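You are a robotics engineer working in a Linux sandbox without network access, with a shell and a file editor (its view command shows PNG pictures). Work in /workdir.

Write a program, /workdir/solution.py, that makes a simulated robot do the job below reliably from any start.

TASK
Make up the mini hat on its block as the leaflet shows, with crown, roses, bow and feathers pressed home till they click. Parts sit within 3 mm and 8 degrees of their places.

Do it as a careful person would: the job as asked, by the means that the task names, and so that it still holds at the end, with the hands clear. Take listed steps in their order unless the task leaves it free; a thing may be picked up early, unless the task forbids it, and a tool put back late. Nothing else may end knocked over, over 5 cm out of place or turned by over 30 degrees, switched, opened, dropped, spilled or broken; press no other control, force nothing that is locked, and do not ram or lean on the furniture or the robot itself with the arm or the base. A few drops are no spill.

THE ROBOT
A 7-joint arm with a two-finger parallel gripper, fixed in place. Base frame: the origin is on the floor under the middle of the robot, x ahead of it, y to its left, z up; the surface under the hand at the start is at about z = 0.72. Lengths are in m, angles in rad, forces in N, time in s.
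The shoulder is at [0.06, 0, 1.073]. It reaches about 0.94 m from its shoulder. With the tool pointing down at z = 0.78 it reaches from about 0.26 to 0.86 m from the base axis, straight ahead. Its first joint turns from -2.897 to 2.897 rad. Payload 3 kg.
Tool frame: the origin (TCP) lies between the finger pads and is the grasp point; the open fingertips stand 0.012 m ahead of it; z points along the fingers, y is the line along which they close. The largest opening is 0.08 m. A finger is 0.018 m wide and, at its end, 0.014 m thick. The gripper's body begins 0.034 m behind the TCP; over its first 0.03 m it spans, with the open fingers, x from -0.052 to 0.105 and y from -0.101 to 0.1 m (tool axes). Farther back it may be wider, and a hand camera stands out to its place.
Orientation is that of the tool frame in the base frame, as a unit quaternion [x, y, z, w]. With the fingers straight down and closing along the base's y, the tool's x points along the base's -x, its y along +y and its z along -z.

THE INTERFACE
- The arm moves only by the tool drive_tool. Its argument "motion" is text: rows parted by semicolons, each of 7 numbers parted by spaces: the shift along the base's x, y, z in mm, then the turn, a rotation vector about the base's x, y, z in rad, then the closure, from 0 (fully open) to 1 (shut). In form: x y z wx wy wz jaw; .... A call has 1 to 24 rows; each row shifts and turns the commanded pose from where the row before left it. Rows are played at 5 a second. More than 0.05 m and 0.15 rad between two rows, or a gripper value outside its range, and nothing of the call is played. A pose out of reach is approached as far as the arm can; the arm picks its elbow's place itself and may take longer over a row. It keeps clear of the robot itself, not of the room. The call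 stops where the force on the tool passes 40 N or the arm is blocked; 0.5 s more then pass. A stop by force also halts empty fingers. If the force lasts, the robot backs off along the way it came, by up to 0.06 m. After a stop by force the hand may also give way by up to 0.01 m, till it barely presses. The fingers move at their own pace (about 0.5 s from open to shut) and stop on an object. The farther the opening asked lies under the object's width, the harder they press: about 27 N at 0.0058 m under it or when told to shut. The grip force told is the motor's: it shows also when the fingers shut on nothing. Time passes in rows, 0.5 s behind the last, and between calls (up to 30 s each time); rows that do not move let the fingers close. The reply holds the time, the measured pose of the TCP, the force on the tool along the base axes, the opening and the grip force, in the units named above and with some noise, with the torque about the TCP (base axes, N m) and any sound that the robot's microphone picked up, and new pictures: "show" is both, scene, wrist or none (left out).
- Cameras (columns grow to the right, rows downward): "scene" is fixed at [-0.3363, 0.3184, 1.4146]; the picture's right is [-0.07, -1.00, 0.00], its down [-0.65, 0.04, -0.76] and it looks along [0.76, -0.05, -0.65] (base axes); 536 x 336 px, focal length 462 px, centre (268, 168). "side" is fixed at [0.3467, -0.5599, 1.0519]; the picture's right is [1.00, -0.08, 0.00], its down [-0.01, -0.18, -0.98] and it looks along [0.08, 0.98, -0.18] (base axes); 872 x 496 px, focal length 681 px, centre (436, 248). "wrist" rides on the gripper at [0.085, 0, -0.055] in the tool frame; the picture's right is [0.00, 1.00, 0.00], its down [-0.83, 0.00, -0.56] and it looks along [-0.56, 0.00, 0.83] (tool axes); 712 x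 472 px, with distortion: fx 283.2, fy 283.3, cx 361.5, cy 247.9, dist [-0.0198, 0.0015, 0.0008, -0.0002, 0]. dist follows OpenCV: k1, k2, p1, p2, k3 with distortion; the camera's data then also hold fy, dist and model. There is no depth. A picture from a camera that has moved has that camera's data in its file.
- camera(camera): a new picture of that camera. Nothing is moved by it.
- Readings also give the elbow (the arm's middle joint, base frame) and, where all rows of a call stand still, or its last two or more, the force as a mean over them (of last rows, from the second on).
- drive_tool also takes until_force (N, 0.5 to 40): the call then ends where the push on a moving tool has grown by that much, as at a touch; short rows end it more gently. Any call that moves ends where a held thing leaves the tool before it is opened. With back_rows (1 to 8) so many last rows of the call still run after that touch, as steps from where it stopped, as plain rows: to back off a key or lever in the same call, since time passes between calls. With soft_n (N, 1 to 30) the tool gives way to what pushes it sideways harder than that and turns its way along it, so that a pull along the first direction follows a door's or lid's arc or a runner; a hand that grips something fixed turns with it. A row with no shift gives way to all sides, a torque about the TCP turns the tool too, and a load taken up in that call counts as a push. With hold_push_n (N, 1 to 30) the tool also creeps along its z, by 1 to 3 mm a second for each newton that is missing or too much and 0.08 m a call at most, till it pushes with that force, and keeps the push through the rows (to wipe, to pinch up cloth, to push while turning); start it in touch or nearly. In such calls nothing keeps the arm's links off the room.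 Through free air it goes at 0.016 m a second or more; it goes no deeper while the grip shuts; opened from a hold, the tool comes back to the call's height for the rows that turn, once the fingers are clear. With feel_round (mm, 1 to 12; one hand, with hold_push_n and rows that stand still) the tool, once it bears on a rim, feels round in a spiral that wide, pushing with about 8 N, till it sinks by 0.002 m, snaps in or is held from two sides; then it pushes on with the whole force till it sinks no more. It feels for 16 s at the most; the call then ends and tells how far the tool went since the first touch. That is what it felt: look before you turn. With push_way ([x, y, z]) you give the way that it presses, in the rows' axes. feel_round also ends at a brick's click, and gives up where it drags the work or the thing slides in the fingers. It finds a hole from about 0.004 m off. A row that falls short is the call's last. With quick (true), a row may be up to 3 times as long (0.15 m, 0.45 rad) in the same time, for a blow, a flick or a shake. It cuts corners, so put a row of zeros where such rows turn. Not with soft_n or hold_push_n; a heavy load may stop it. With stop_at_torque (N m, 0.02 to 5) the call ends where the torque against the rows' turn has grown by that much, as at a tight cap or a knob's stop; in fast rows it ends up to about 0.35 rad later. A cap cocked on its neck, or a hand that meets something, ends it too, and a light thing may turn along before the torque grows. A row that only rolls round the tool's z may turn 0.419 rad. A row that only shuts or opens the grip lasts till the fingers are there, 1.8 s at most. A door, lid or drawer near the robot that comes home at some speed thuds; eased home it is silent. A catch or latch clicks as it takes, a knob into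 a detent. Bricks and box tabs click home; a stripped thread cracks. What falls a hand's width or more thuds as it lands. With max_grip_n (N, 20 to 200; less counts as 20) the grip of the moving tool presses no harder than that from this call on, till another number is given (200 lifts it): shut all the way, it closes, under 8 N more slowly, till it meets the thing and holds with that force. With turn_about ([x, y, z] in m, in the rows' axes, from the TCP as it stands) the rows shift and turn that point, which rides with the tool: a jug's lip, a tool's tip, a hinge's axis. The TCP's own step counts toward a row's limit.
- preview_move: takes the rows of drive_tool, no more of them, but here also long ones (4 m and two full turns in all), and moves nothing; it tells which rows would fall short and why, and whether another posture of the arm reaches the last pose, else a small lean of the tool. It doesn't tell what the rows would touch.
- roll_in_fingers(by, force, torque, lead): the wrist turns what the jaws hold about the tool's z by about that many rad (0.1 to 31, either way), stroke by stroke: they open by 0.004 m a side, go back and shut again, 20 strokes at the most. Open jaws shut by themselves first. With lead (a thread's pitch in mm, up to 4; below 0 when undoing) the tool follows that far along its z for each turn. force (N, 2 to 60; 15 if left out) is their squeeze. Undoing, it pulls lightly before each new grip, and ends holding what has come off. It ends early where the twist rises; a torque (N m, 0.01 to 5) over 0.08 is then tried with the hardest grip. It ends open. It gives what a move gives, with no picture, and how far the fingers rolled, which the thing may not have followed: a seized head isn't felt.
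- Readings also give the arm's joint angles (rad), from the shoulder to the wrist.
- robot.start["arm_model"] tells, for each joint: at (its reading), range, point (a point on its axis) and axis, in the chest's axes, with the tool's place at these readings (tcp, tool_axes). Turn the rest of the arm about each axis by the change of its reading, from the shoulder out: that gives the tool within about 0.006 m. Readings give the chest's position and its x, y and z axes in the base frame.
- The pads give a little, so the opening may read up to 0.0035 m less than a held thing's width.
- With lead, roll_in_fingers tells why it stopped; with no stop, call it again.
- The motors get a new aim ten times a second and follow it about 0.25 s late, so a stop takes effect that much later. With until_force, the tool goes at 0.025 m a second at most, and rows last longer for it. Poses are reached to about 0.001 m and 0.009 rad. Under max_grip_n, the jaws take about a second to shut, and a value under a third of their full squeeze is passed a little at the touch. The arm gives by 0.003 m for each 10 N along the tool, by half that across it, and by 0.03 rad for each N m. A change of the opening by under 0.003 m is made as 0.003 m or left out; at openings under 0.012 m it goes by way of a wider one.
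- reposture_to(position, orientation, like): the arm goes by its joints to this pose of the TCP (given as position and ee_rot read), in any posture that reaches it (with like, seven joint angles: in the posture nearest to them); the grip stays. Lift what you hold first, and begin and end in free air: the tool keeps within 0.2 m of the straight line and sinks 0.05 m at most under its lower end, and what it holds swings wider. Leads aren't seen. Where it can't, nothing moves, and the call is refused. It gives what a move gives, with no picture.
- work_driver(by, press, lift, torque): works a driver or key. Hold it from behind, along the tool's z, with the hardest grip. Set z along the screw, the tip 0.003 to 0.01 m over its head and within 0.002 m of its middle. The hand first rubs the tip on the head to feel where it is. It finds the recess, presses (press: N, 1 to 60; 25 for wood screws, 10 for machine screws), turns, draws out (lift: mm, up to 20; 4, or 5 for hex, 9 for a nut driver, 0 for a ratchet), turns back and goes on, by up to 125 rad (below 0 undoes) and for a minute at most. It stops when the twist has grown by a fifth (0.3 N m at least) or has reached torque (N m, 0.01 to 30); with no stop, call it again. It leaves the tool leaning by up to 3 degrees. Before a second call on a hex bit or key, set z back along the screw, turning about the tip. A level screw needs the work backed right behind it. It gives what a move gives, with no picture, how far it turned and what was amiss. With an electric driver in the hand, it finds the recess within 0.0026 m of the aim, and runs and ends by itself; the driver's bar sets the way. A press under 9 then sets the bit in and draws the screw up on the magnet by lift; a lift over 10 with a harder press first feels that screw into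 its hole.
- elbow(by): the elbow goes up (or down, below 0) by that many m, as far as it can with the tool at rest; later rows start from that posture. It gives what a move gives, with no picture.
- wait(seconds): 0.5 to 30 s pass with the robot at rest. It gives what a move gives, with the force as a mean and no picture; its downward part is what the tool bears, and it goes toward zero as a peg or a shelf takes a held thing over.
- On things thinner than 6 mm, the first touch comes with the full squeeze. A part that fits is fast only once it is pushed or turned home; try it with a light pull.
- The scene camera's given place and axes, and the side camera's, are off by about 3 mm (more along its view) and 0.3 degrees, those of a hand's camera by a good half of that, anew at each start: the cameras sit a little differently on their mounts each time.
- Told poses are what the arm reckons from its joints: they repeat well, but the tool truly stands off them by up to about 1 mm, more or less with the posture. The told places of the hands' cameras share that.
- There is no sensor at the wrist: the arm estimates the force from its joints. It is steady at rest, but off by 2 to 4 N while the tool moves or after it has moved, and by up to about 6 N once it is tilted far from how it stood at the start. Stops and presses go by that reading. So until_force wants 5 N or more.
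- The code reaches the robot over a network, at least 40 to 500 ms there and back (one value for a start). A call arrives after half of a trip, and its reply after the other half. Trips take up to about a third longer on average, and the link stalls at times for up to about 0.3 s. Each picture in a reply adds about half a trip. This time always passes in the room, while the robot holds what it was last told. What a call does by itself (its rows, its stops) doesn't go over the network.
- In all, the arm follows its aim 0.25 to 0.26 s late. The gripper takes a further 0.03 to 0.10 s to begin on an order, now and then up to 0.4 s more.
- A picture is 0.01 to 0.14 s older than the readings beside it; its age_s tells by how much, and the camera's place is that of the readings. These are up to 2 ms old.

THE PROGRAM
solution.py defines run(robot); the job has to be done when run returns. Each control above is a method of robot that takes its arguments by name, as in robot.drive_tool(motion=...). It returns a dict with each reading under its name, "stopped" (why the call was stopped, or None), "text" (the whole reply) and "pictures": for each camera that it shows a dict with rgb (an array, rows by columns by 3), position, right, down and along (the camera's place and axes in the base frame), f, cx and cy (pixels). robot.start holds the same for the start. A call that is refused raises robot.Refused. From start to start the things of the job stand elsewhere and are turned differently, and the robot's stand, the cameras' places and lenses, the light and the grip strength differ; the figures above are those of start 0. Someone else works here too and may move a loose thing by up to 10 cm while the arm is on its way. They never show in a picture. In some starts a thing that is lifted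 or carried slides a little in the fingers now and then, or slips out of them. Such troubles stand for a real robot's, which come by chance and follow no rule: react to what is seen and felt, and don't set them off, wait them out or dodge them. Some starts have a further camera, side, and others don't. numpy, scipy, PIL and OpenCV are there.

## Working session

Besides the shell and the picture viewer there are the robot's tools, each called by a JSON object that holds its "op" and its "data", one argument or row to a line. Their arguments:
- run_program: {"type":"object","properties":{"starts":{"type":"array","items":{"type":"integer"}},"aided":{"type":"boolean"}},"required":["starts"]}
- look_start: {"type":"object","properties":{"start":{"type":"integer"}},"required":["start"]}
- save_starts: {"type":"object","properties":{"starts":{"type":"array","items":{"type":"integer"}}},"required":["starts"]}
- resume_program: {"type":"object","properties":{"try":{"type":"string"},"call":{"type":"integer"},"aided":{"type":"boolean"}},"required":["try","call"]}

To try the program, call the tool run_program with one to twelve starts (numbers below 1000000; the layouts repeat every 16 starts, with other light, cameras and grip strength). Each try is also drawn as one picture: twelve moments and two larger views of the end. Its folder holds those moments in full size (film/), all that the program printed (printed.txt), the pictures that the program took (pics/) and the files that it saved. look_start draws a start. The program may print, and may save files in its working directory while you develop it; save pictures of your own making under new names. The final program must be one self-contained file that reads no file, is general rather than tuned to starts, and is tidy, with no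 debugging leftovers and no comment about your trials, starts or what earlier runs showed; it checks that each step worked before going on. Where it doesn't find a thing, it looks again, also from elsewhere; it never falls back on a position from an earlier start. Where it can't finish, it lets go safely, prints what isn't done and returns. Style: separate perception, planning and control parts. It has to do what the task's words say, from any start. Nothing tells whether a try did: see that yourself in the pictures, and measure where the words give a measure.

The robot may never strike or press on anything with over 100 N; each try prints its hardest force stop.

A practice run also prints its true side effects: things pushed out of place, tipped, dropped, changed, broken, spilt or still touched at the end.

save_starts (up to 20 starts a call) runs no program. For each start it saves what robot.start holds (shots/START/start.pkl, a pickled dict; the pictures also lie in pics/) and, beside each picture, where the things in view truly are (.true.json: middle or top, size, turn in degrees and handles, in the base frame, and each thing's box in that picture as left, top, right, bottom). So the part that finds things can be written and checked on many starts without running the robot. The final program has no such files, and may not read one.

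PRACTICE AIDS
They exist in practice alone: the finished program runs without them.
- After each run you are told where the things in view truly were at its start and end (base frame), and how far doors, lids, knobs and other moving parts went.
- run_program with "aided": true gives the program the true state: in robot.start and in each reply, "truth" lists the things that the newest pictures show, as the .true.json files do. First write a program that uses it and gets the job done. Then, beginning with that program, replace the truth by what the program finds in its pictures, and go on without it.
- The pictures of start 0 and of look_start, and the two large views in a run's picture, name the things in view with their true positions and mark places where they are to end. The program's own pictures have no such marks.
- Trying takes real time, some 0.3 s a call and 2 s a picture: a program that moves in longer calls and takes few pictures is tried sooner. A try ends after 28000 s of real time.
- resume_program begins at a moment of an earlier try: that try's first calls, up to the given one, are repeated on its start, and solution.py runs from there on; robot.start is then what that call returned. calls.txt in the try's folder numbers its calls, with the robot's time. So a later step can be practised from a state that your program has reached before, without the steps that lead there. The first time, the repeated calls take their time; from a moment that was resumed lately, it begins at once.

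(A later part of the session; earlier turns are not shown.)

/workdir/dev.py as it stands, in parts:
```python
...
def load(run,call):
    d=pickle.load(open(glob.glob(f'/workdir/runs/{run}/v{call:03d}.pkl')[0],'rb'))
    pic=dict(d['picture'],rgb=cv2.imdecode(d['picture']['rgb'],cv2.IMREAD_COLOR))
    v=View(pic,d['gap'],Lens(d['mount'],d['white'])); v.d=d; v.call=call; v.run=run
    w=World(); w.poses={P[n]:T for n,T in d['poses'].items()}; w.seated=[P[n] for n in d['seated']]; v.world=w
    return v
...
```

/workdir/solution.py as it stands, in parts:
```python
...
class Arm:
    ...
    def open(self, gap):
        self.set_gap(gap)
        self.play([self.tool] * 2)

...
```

View /workdir/tmp/m292.png

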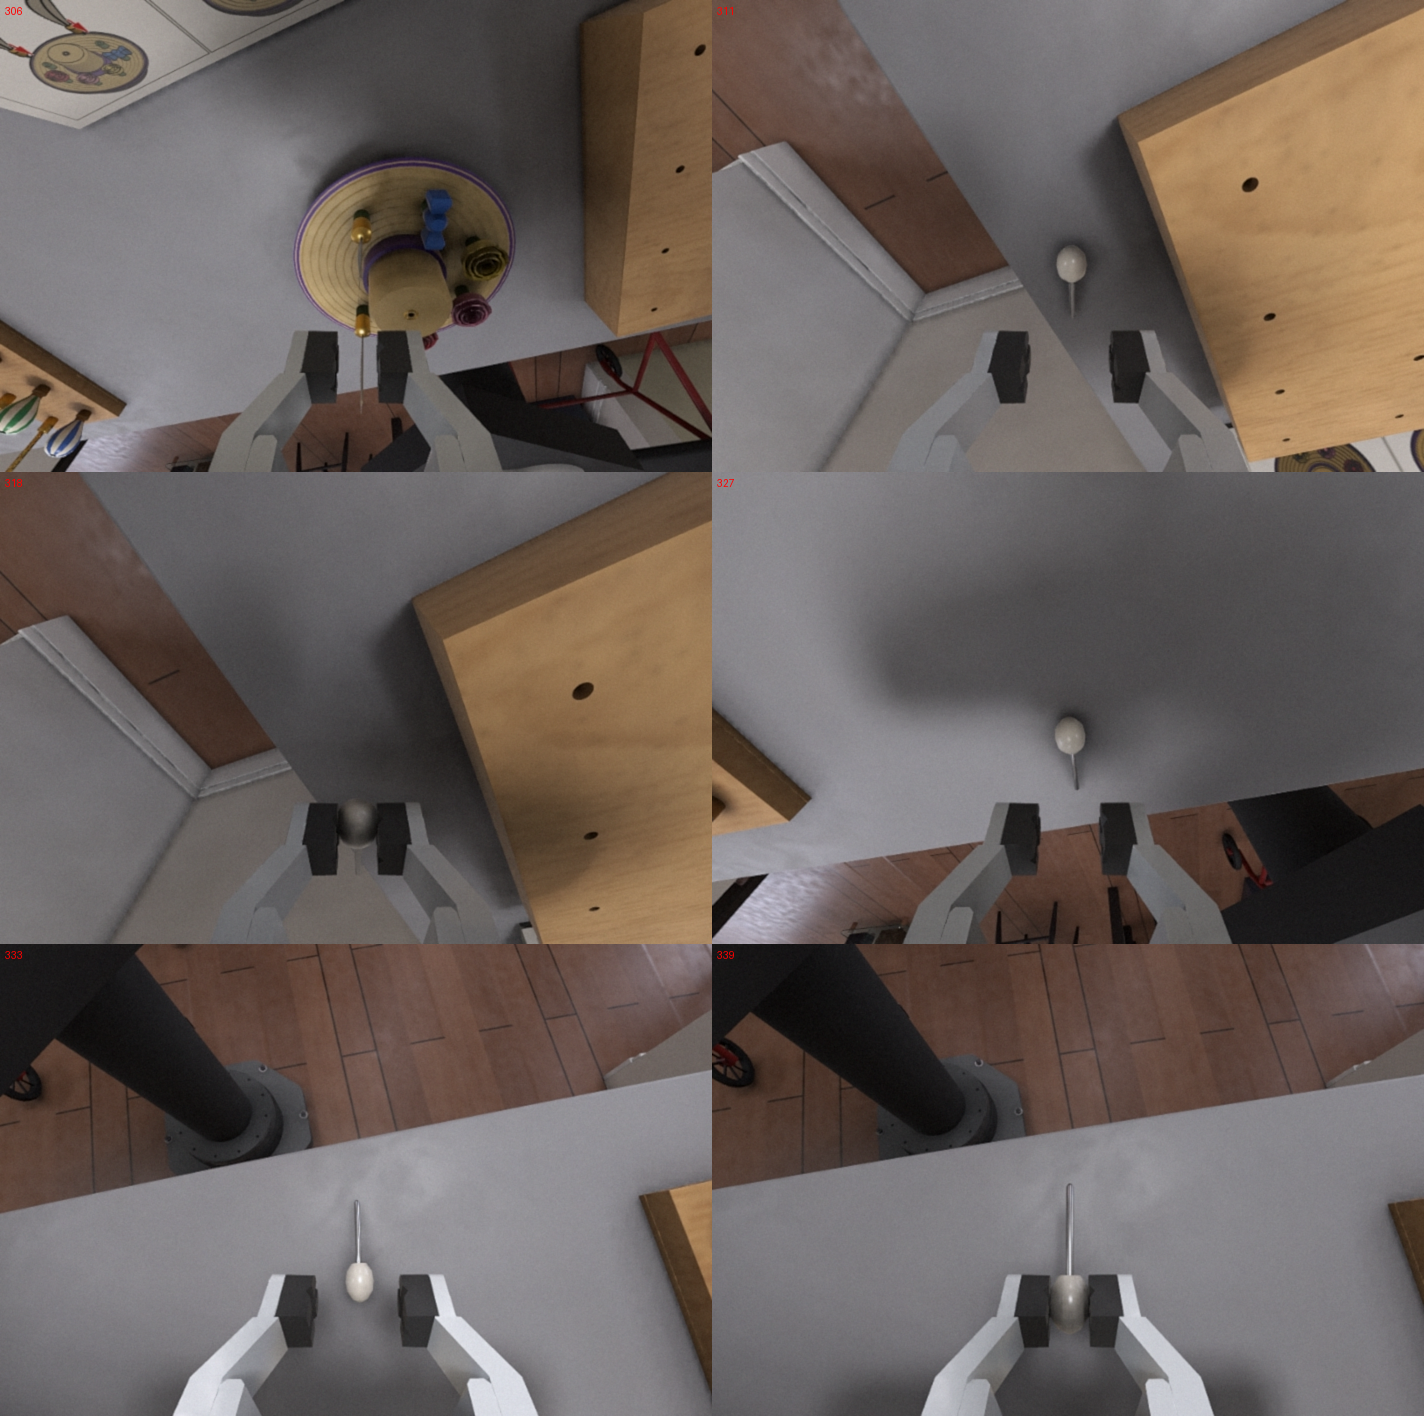

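```bash
cd /workdir; python3 - <<'E'
from PIL import Image, ImageDraw
import json
ns=['347','350','353','359']
W,H=712,472
im=Image.new('RGB',(W*2,H*2))
for i,n in enumerate(ns):
    p=Image.open(f'runs/074_start292/pics/{n}_wrist.png').convert('RGB')
    d=ImageDraw.Draw(p); d.text((5,5),n,fill=(255,0,0))
    im.paste(p,((i%2)*W,(i//2)*H))
    j=json.load(open(f'runs/074_start292/pics/{n}_wrist.json')); print(n,j['position'],j['along'])
im.save('tmp/m292.png')
E
sed -n 1237,1266p solution.py; sed -n 856,950p solution.py; sed -n 1,44p solution.py; sed -n 1073,1182p solution.py
```

```text
347 [0.0801, 0.3727, 0.9946] [0.0305, 0.5624, -0.8262]
350 [0.2309, 0.4683, 0.9954] [-0.5158, 0.2147, -0.8293]
353 [-0.0597, 0.482, 0.9952] [0.5379, 0.1605, -0.8276]
359 [0.372, 0.2134, 0.9673] [0.4642, 0.3194, -0.8262]
    def viewpoints(self, target):
        """Tool poses that aim the camera at a point, one for each side that it can come from; clear views first."""
        outward, tools = bearing(target), []
        farthest = max(np.linalg.norm((target - SHOULDER)[:2]), 0.6)
        stances = (0, 0.07, 0.17), (0, 0, 0.19), (25, 0.03, 0.2), (25, 0.03, 0.28), (35, 0, 0.36)
        for side in (0, 70, -70, 180, 35, -35, 125):
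            for lean, ahead, distance in stances:
                axes = tool_axes(outward + side * DEG, heading(outward - np.pi / 2) * lean * DEG)
                tool = pose(target + axes @ (ahead, 0, -distance), axes)
                if (np.isfinite(strain(tool)) and np.linalg.norm((tool[:3, 3] - SHOULDER)[:2]) <= farthest + MM
                        and tool[2, 3] > TABLE_Z + 0.16 and self.clearances(tool, hand_boxes(0.08)).min() > 0.02):
                    tools.append(tool)
                    break
        return sorted(tools, key=lambda tool: between(self.points, target, (tool @ CAMERA_MOUNT)[:3, 3]))

    def openness(self, places):
        """How good places on the table are for the hand to work at."""
        sides = ConvexHull(np.array(self.world.on_table)[:, :2]).equations
        beyond = np.maximum((places @ sides[:, :2].T + sides[:, 2]).max(-1), 0)
        room = cKDTree(self.points[:, :2]).query(places)[0]
        stretch = np.linalg.norm(places - SHOULDER[:2], axis=1)
        return np.minimum(room, 0.12) - 0.15 * np.abs(stretch - 0.54) - 10 * beyond

    def free_spots(self, radius):
        """Places on the table with room round them, the best first."""
        table = np.array(self.world.on_table)[:, :2]
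        grid = np.stack(np.meshgrid(*(np.arange(low, high, 0.01) for low, high in zip(table.min(0), table.max(0)))), -1)
        grid = grid[cKDTree(self.points[:, :2]).query(grid)[0] > radius]
        return spaced(grid[np.argsort(-self.openness(grid))], 0.06, 3)

class World:
    """Where the things are, as far as the pictures have told."""

    def __init__(self):
        self.poses = {}
        self.seated = []                    # the parts that are on the hat
        self.raised = np.zeros((0, 3))      # points over the table, of known things and others
        self.clutter = np.zeros((0, 3))
        self.on_table = []                  # points known to lie on the table
        self.hunches = {}                   # places of doubtful finds

    def copy(self):
        twin = copy.copy(self)
        twin.poses = dict(self.poses)
        return twin

    def others(self, part):
        return [(other, frame) for other, frame in self.poses.items() if other is not part]

    def skins(self, without=None):
        return np.vstack([np.zeros((1, 3))] + [apply(frame, part.skin) for part, frame in self.others(without)])

    def note(self, part, frame):
        """Takes a new pose over; the hat moves as a whole, and the rack with what stands in it."""
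        if part in self.poses and (part in (BLOCK, RACK) or part in self.seated):
            if part is RACK and frame[:3, 0] @ self.poses[RACK][:3, 0] < 0:
                frame = frame @ upright((0, 0, 0), np.pi)   # it looks the same both ways round
            change = frame @ inverse(self.poses[part])
            for other in [p for p in TRIMMINGS if self.in_rack(p)] if part is RACK else [BLOCK, *self.seated]:
                self.poses[other] = change @ self.poses[other]
        self.poses[part] = frame

    def holes(self):
        return apply(self.poses[RACK], np.array(RACK_HOLES) * MM) if RACK in self.poses else np.zeros((0, 3))

    def free_holes(self, part):
        return [hole for hole in self.holes() if part in TRIMMINGS
                and all(np.linalg.norm(hole - frame[:3, 3]) > 0.02 for _, frame in self.others(part))]

    def hole_at(self, frame):
        return next((hole for hole in self.holes() if near(frame, pose(hole), 6 * MM, np.inf)), None)

    def in_rack(self, part):
        return part in self.poses and self.hole_at(self.poses[part]) is not None

    def seat(self, part):
        base, seat = seat_of(part)
        return self.poses[base] @ seat

    def map_table(self, views, centre):
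        """Starts afresh with the large things that lie on the table, and with whatever else stands there."""
        self.poses = {part: self.poses[part] for part in [BLOCK, *self.seated] if self.seated}
        self.clutter, self.hunches = np.zeros((0, 3)), {}
        self.add((RACK, BLOCK, BRIM, CROWN, BAND), views, centre)
        self.on_table += [point for part, frame in self.poses.items() for point in apply(frame, part.corners)]
        self.raised = raised_points(views)
        self.clutter = clutter_of(self.raised, self.skins())

    def add_small_parts(self, views, centre):
        self.add(FEATHERS, views, centre)
        for feather in filter(self.in_rack, FEATHERS):
            # Only the feathers show which way round the rack stands.
            if self.poses[feather][:3, 0] @ self.poses[RACK][:3, 0] < 0:
                self.poses[RACK] = self.poses[RACK] @ upright((0, 0, 0), np.pi)
        self.add(TRIMMINGS, views, centre)
        self.clutter = clutter_of(self.raised, self.skins())
        self.add([PIN], views, centre)

    def add(self, parts, views, centre):
        for part in parts:
            if part not in self.poses:
                found = self.search(part, views, centre, 0.55)
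                if found.merit() > FAIR:
                    self.poses[part] = found.pose
                if HUNCH < found.merit() < SURE and not self.in_rack(part):
                    self.hunches[part] = apply(found.pose, part.middle)

    def find_hat(self, views, centre):
        """Looks for the brim on its block, with all that sits on it."""
        before = self.poses[BRIM]
        pieces = [Piece(piece.colour, apply(inverse(before) @ self.poses[part], piece.corners) / MM)
                  for part in self.seated for piece in part.pieces]
        hat = Part('hat', pieces, BRIM.rings, period=BRIM.period)
        others = [(part, frame) for part, frame in self.others(BLOCK) if part not in self.seated]
        starts = likely_poses(hat, np.eye(3), views, others, centre, 0.2, before[2, 3],
                              lambda point: np.linalg.norm(point - before[:3, 3]) < 0.15)
        found = best_of(hat, starts, views, others, 10)
        # Hidden sockets leave the turn in doubt; then the hat more likely has only been pushed aside.
        pushed = fit(hat, pose(found.pose[:3, 3], before[:3, :3]), views, spread(2, 2, about_z=4), others)
        if pushed.merit() > found.merit() - 0.08:
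            found = pushed
        if found.merit() > FAIR:
            self.note(BRIM, found.pose)
        return found.merit() > FAIR

"""Makes up the mini hat on its block, in the order of the leaflet.

Sections: poses and part models, perception, planning, control, the job.
Lengths are in m, angles in rad, poses are 4x4 matrices in the base frame.
"""
import copy
from contextlib import suppress
from dataclasses import dataclass, field
from itertools import islice, product

import cv2
import numpy as np
from scipy.ndimage import gaussian_filter1d, minimum_filter1d
from scipy.spatial import ConvexHull, cKDTree
from scipy.spatial.transform import Rotation

MM = 0.001
DEG = np.pi / 180
TABLE_Z = 0.72
UP = np.array([0.0, 0.0, 1.0])
SHOULDER = np.array([0.06, 0.0, 1.073])
FINGERS_DOWN = np.diag([-1.0, 1.0, -1.0])


class Trouble(Exception):
    """A step did not work out."""


class Missed(Trouble):
    """The held part has not gone into its place."""


class Cramped(Trouble):
    """The arm has halted so as to keep clear of the robot's body."""


class Hopeless(Exception):
    """Trying again would not help."""


# ======================================================================================
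# Poses
# ======================================================================================

def station(angle, radius, lean):
    """A tool pose high over the table, at a bearing and a distance from the shoulder, leaning outward by degrees."""
    return pose(SHOULDER * (1, 1, 0) + heading(angle) * radius + UP * SURVEY_Z,
                tool_axes(angle, heading(angle - np.pi / 2) * lean * DEG))


def survey_stations(middle, start):
    """Tool poses on two arcs about the shoulder: out looking down, and back looking outward."""
    angles = bearing(middle) + np.linspace(-39, 39, 7) * DEG
    if bearing(start[:3, 3]) > bearing(middle):
        angles = angles[::-1]
    return [station(angle, 0.45, 0) for angle in angles] + [station(angle, 0.52, 28) for angle in angles[::-1]]


def search_places(middle):
    """Places all over the work area, the nearest to its middle first."""
    places = [SHOULDER * (1, 1, 0) + heading(bearing(middle) + angle * DEG) * radius + UP * TABLE_Z
              for radius, step in ((0.36, 30), (0.56, 22), (0.76, 15)) for angle in np.arange(-45, 46, step)]
    return sorted(places, key=lambda place: np.linalg.norm(place - middle))


def blind_spots(world, views):
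    """Places on the table beside the known things, those first that the views have shown worst."""
    things, ticks = world.others(None), np.arange(-1, 1, 0.01)
    grid = np.stack(np.meshgrid(ticks, ticks, TABLE_Z + 7 * MM), -1)[:, :, 0]
    shown = sum(sample(view.uncovered(things), view.project(grid))
                / np.linalg.norm(grid - view.camera[:3, 3], axis=-1) ** 2 for view in views)
    beside, clear = (cKDTree(points[:, :2]).query(grid[..., :2], distance_upper_bound=0.1)[0]
                     for points in (world.skins(), np.vstack([world.skins(), world.clutter])))
    chosen = (clear > 0.014) & (beside < 0.06) & (np.linalg.norm(grid[..., :2], axis=-1) > 0.25)
    return spaced(grid[chosen][np.argsort(shown[chosen])], 0.1, 5)


def spaced(places, distance, count):
    """The first few places that lie well apart."""
    kept = []
    for place in places:
        if len(kept) < count and all(np.linalg.norm(place - other) > distance for other in kept):
            kept.append(place)
    return kept


def next_probe(tool, misses):
    """The level shift of the tool that is likeliest to bring a tip over its hole, after those that missed."""
    ahead = unit(tool[:3, 0] * (1, 1, 0))
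    along, across = np.meshgrid(*[np.arange(-24, 25) * 0.25] * 2)
    shifts = (along[..., None] * ahead + across[..., None] * np.cross(UP, ahead)) * MM
    chance = (1 + (along / 2.2) ** 2 + (across / 1.5) ** 2) ** -3     # the camera judges worst along its view
    for miss in misses:
        chance *= 1 - 0.9 * np.exp(-(np.linalg.norm((shifts - miss)[..., :2], axis=-1) / (1.3 * MM)) ** 4)
    return shifts.reshape(-1, 3)[np.argmax(cv2.GaussianBlur(chance, (0, 0), 3))]


def seat_goals(part, world):
    """The poses in which a part may be let go at its seat, each with a cost."""
    seat = shifted(world.seat(part), UP * part.drop)
    if part is BRIM:
        # The brim is turned so that the hand can later lean in from the roses' side with the pin.
        yaws = bearing(seat[:3, 3]) + np.arange(-75, 106, 15) * DEG
        leaning = [pose(seat[:3, 3] + UP * 0.1, tool_axes(yaw) @ turn((0, -45 * DEG, 0))) for yaw in yaws]
        costs = strain(np.array(leaning))
        costs = np.minimum(costs - costs.min(), 5)
        return [(upright(seat[:3, 3], yaw - np.pi / 2), cost) for yaw, cost in zip(yaws, costs)]
    spins = np.arange(0, 2 * np.pi - 1e-6, part.period or 15 * DEG)
    return [(seat @ upright((0, 0, 0), spin), 0.7 * (part in ROSES and spin > 0)) for spin in spins]


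def strain(tools):
    """How awkward each tool pose is for the arm; inf where it is beyond reach."""
    along = tools[..., :3, 2]
    wrist = tools[..., :3, 3] - 0.207 * along - SHOULDER
    wrist = wrist - 0.088 * unit(wrist - np.sum(wrist * along, -1, keepdims=True) * along)
    stretch, outward = np.linalg.norm(wrist, axis=-1), np.arctan2(wrist[..., 1], wrist[..., 0])
    slope = (np.arccos(np.clip((stretch ** 2 + 0.0476) / (0.786 * stretch), -1, 1))
             - np.arcsin(wrist[..., 2] / stretch) + 12 * DEG)
    bend = np.arctan2(-along[..., 2], along[..., 0] * np.cos(outward) + along[..., 1] * np.sin(outward)) - slope
    yaw = np.arctan2(-tools[..., 1, 0] - tools[..., 0, 1], tools[..., 1, 1] - tools[..., 0, 0])
    roll = np.abs(wrap(yaw - outward - 0.75))
    tilt = np.arccos(np.clip(-along[..., 2], -1, 1))
    cost = (2 * np.exp((np.minimum(stretch, REACH) - REACH) / 0.015) + 2 * np.exp((0.25 - stretch) / 0.03)
            + 0.5 * (roll / 2.6) ** 6 + (np.minimum(bend + 5 * DEG, 0) / (25 * DEG)) ** 2 + tilt / (30 * DEG))
    return np.where((stretch < REACH) & (stretch > 0.25) & (roll < 2.7) & (tilt < 55 * DEG), cost, np.inf)


def hand_boxes(gap):
    return np.vstack([finger_boxes(gap), BODY_BOXES])


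def bounds(points):
    return np.array([[points.min(0), points.max(0)]])


def box_distances(boxes, points):
    """Distance of each point from each box."""
    outside = np.maximum(np.maximum(boxes[:, None, 0] - points, points - boxes[:, None, 1]), 0)
    return np.sqrt(np.einsum('ijk,ijk->ij', outside, outside))


def heights_over_table(boxes, tools):
    """Height of each box's lowest corner, for each tool pose."""
    upward = tools[..., None, 2, :3]
    return tools[..., None, 2, 3] + np.minimum(boxes[:, 0] * upward, boxes[:, 1] * upward).sum(-1) - TABLE_Z


def tightness(clearances):
    """Cost of the clearances of the hand's boxes; the body wants more room than the fingers."""
    room = np.array([1.5] * 4 + [5] * len(BODY_BOXES)) * MM
    cost = np.sum(0.8 * np.exp(-np.maximum(clearances, 0) / room), -1)
    return np.where(np.all(clearances > 0.3 * room, -1), cost, np.inf)
```

View /workdir/tmp/m292.png

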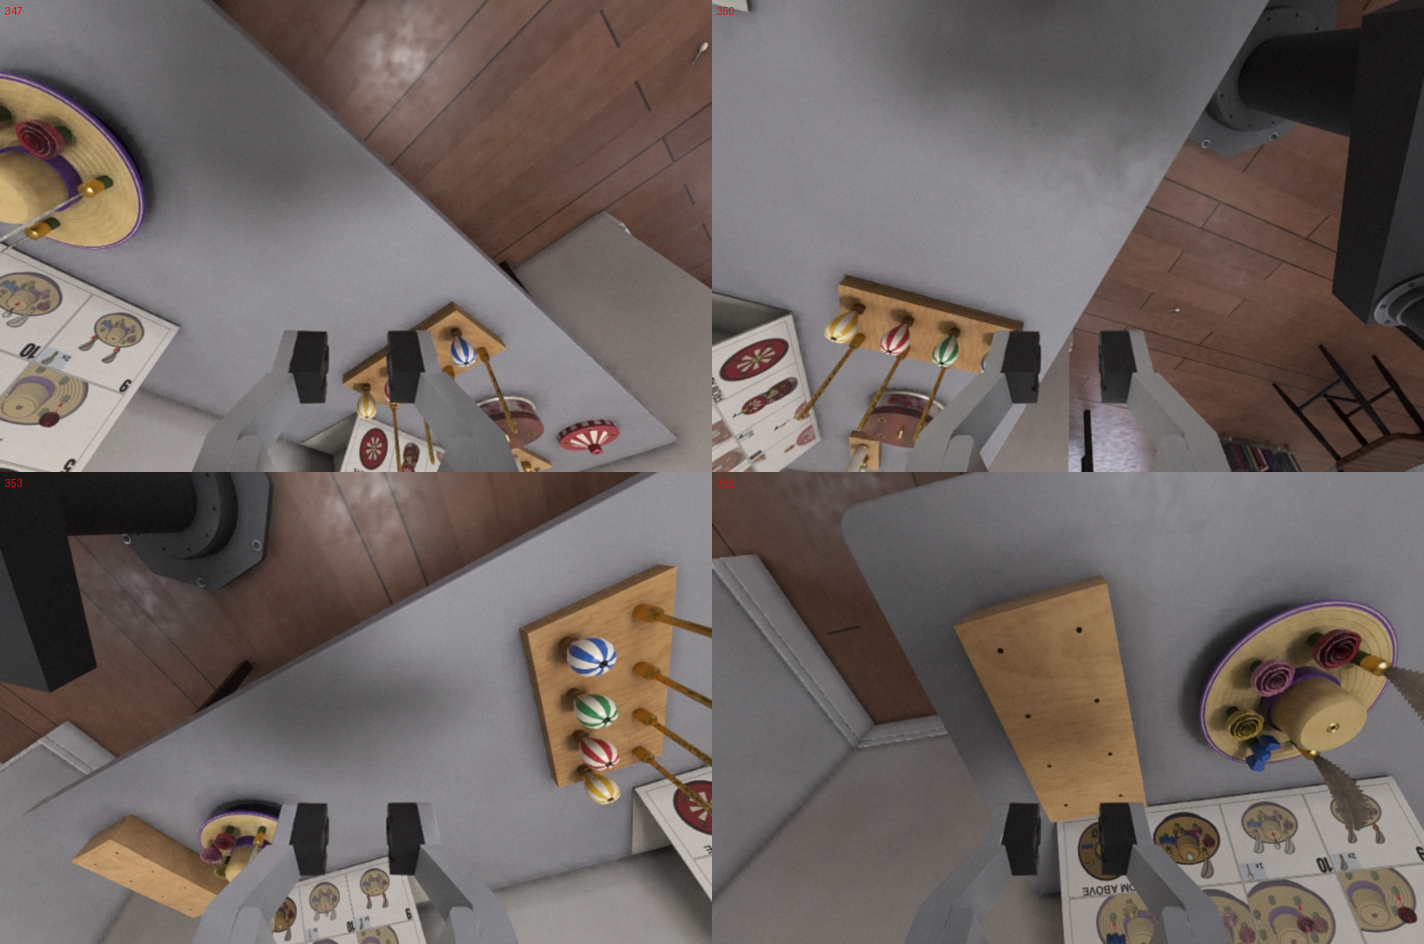

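```bash
cd /workdir; python3 - <<'E'
import numpy as np
from PIL import Image, ImageDraw
R={293:dict(block=(.194,.453),brim=(.193,.453,75),c=[(.193,.452),(.193,.453),(.193,.453)],f=[(.178,.509,74),(.155,.427,74)],r=[(.193,.401),(.233,.419),(.245,.462)],b=(.22,.498,74)),
294:dict(block=(.457,-.017),brim=(.457,-.018,4),c=[(.457,-.018)]*3,f=[(.419,.01,4),(.504,.016,3)],r=[(.408,-.035),(.438,-.066),(.482,-.063)],b=(.508,-.027,-177)),
295:dict(block=(.377,.398),brim=(.377,.397,52),c=[(.376,.397),(.376,.397),(.377,.397)],f=[(.331,.388,52),(.384,.455,53)],r=[(.356,.349),(.4,.351),(.427,.385)],b=(.418,.428,52)),
296:dict(block=(.429,.314),brim=(.428,.314,41),c=[(.428,.314),(.427,.314),(.428,.314)],f=[(.446,.369,40),(.381,.313,41)],r=[(.399,.271),(.442,.264),(.475,.293)],b=(.474,.337,-139)),
297:dict(block=(.089,.654),brim=(.089,.653,43),c=[(.089,.653)]*3,f=[(.105,.709,43),(.043,.651,43)],r=[(.062,.609),(.105,.604),(.137,.634)],b=(.135,.678,-140))}
for s,d in R.items():
    o=np.array(d['brim'][:2]); y=np.radians(d['brim'][2])
    sock=lambda a:o+.052*np.array([np.cos(y+np.radians(a)),np.sin(y+np.radians(a))])
    e=[np.linalg.norm(np.array(p)-d['block']) for p in d['c']+[d['brim'][:2]]]
    e+=[min(np.linalg.norm(np.array(p)-sock(a)) for a in (195,245,295)) for p in d['r']]
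    e+=[np.linalg.norm(np.array(d['b'][:2])-sock(345))]
    e+=[min(np.linalg.norm(np.array(p[:2])-.0073*np.array([np.cos(np.radians(p[2])),np.sin(np.radians(p[2]))])-sock(a)) for a in (35,145)) for p in d['f']]
    ang=[abs(p[2]-d['brim'][2]) for p in d['f']]+[abs((d['b'][2]-d['brim'][2]+90)%180-90)]
    print(s,'worst mm %.1f'%(1e3*max(e)),'worst deg',max(ang))
import glob
ims=[]
for s in R:
    p=sorted(glob.glob(f'runs/074_start{s}/pics/*_wrist.png'))[-1]
    im=Image.open(p).convert('RGB'); ImageDraw.Draw(im).text((5,5),str(s),fill=(255,0,0)); ims.append(im)
m=Image.new('RGB',(712*2,472*3))
for i,im in enumerate(ims): m.paste(im,((i%2)*712,(i//2)*472))
m.save('tmp/ends074.png')
E
cmp solution.py runs/074_start297/solution.py && cmp solution.py runs/073_start286/solution.py && echo same; cat runs/073_start2{86,87,88,89,90,91}/printed.txt; grep -n "open(\|pickle\|truth\|imwrite" solution.py
```

```text
293 worst mm 1.4 worst deg 1
294 worst mm 1.1 worst deg 1
295 worst mm 1.4 worst deg 1
296 worst mm 2.0 worst deg 1
297 worst mm 1.0 worst deg 3
same
brim: it slipped out of the fingers
The hat is made up.
The hat is made up.
The hat is made up.
crown: it slipped out of the fingers
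The hat is made up.
The hat is made up.
bow: its tip did not find the hole
The hat is made up.
1555:    def open(self, gap):
1561:        self.open(0.0)
1784:        arm.open(max(open_gap(self.handle) if part is CROWN else release_gap(self.handle), arm.gap + 4 * MM))
```

View /workdir/tmp/ends074.png

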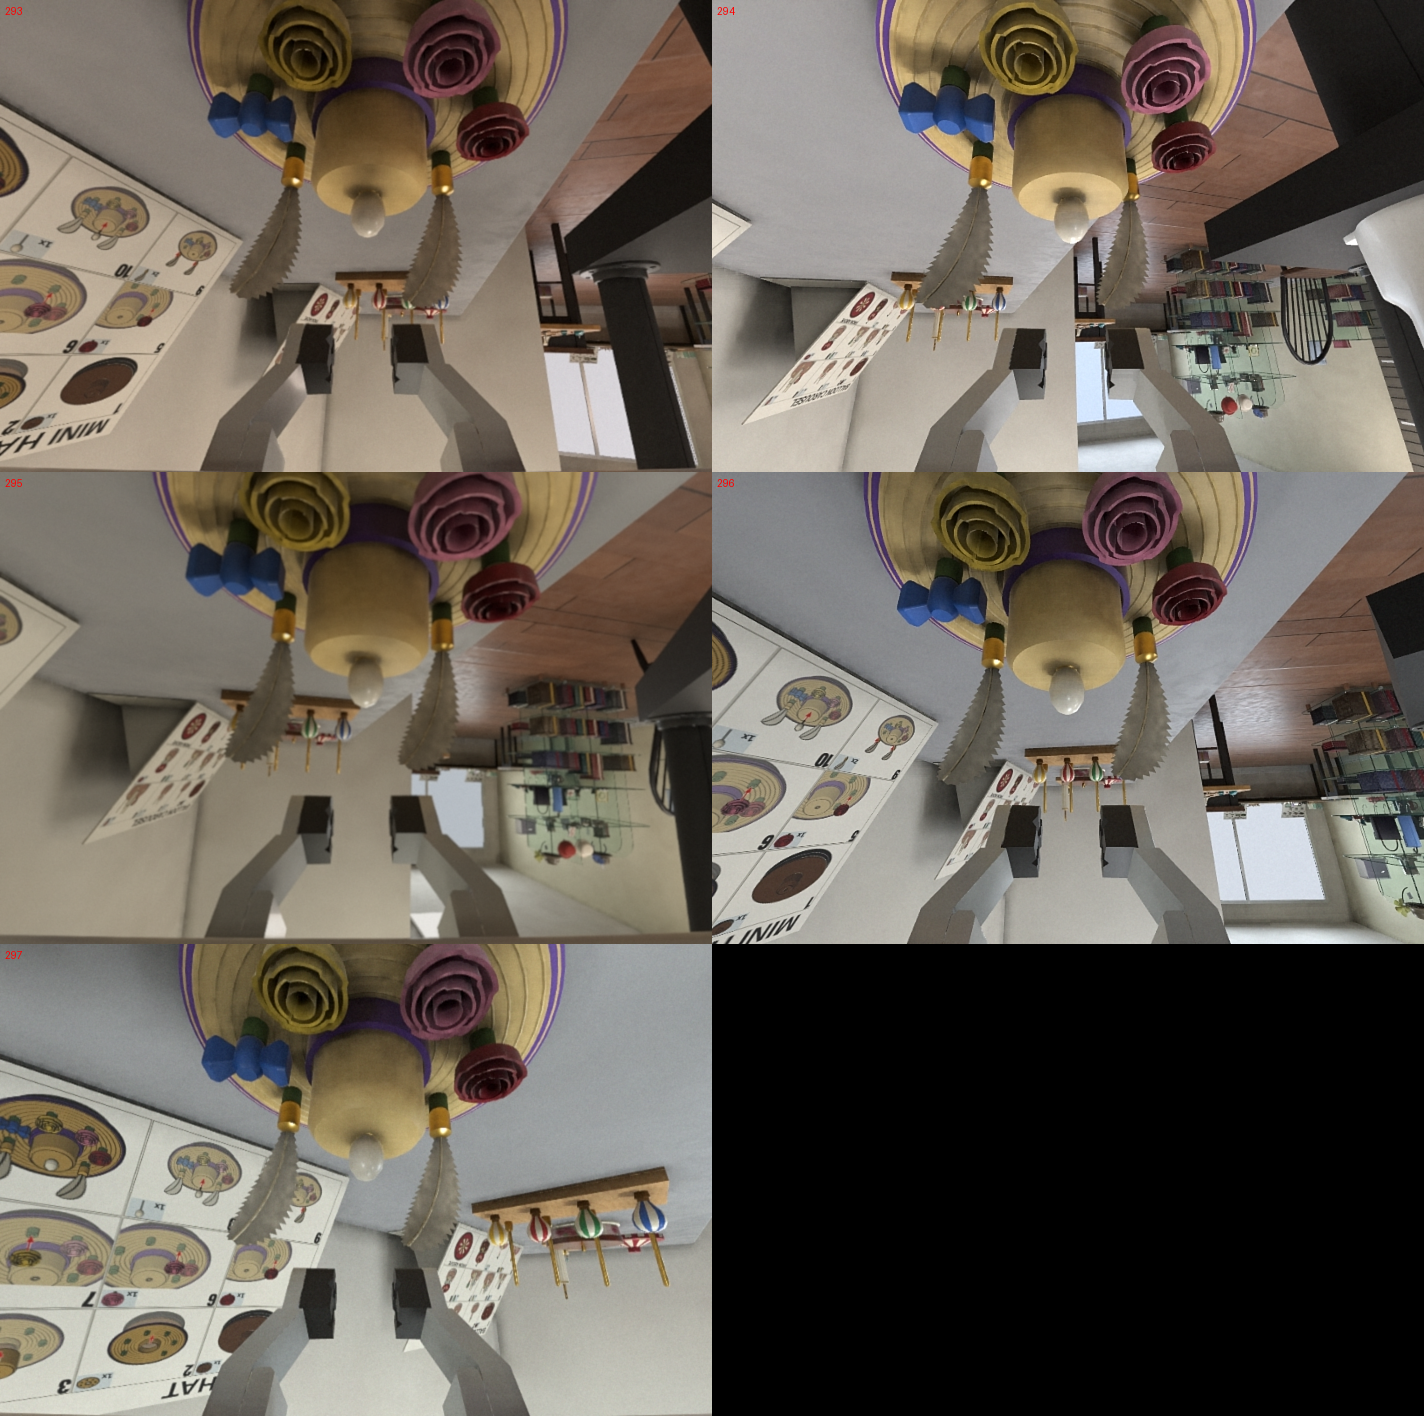

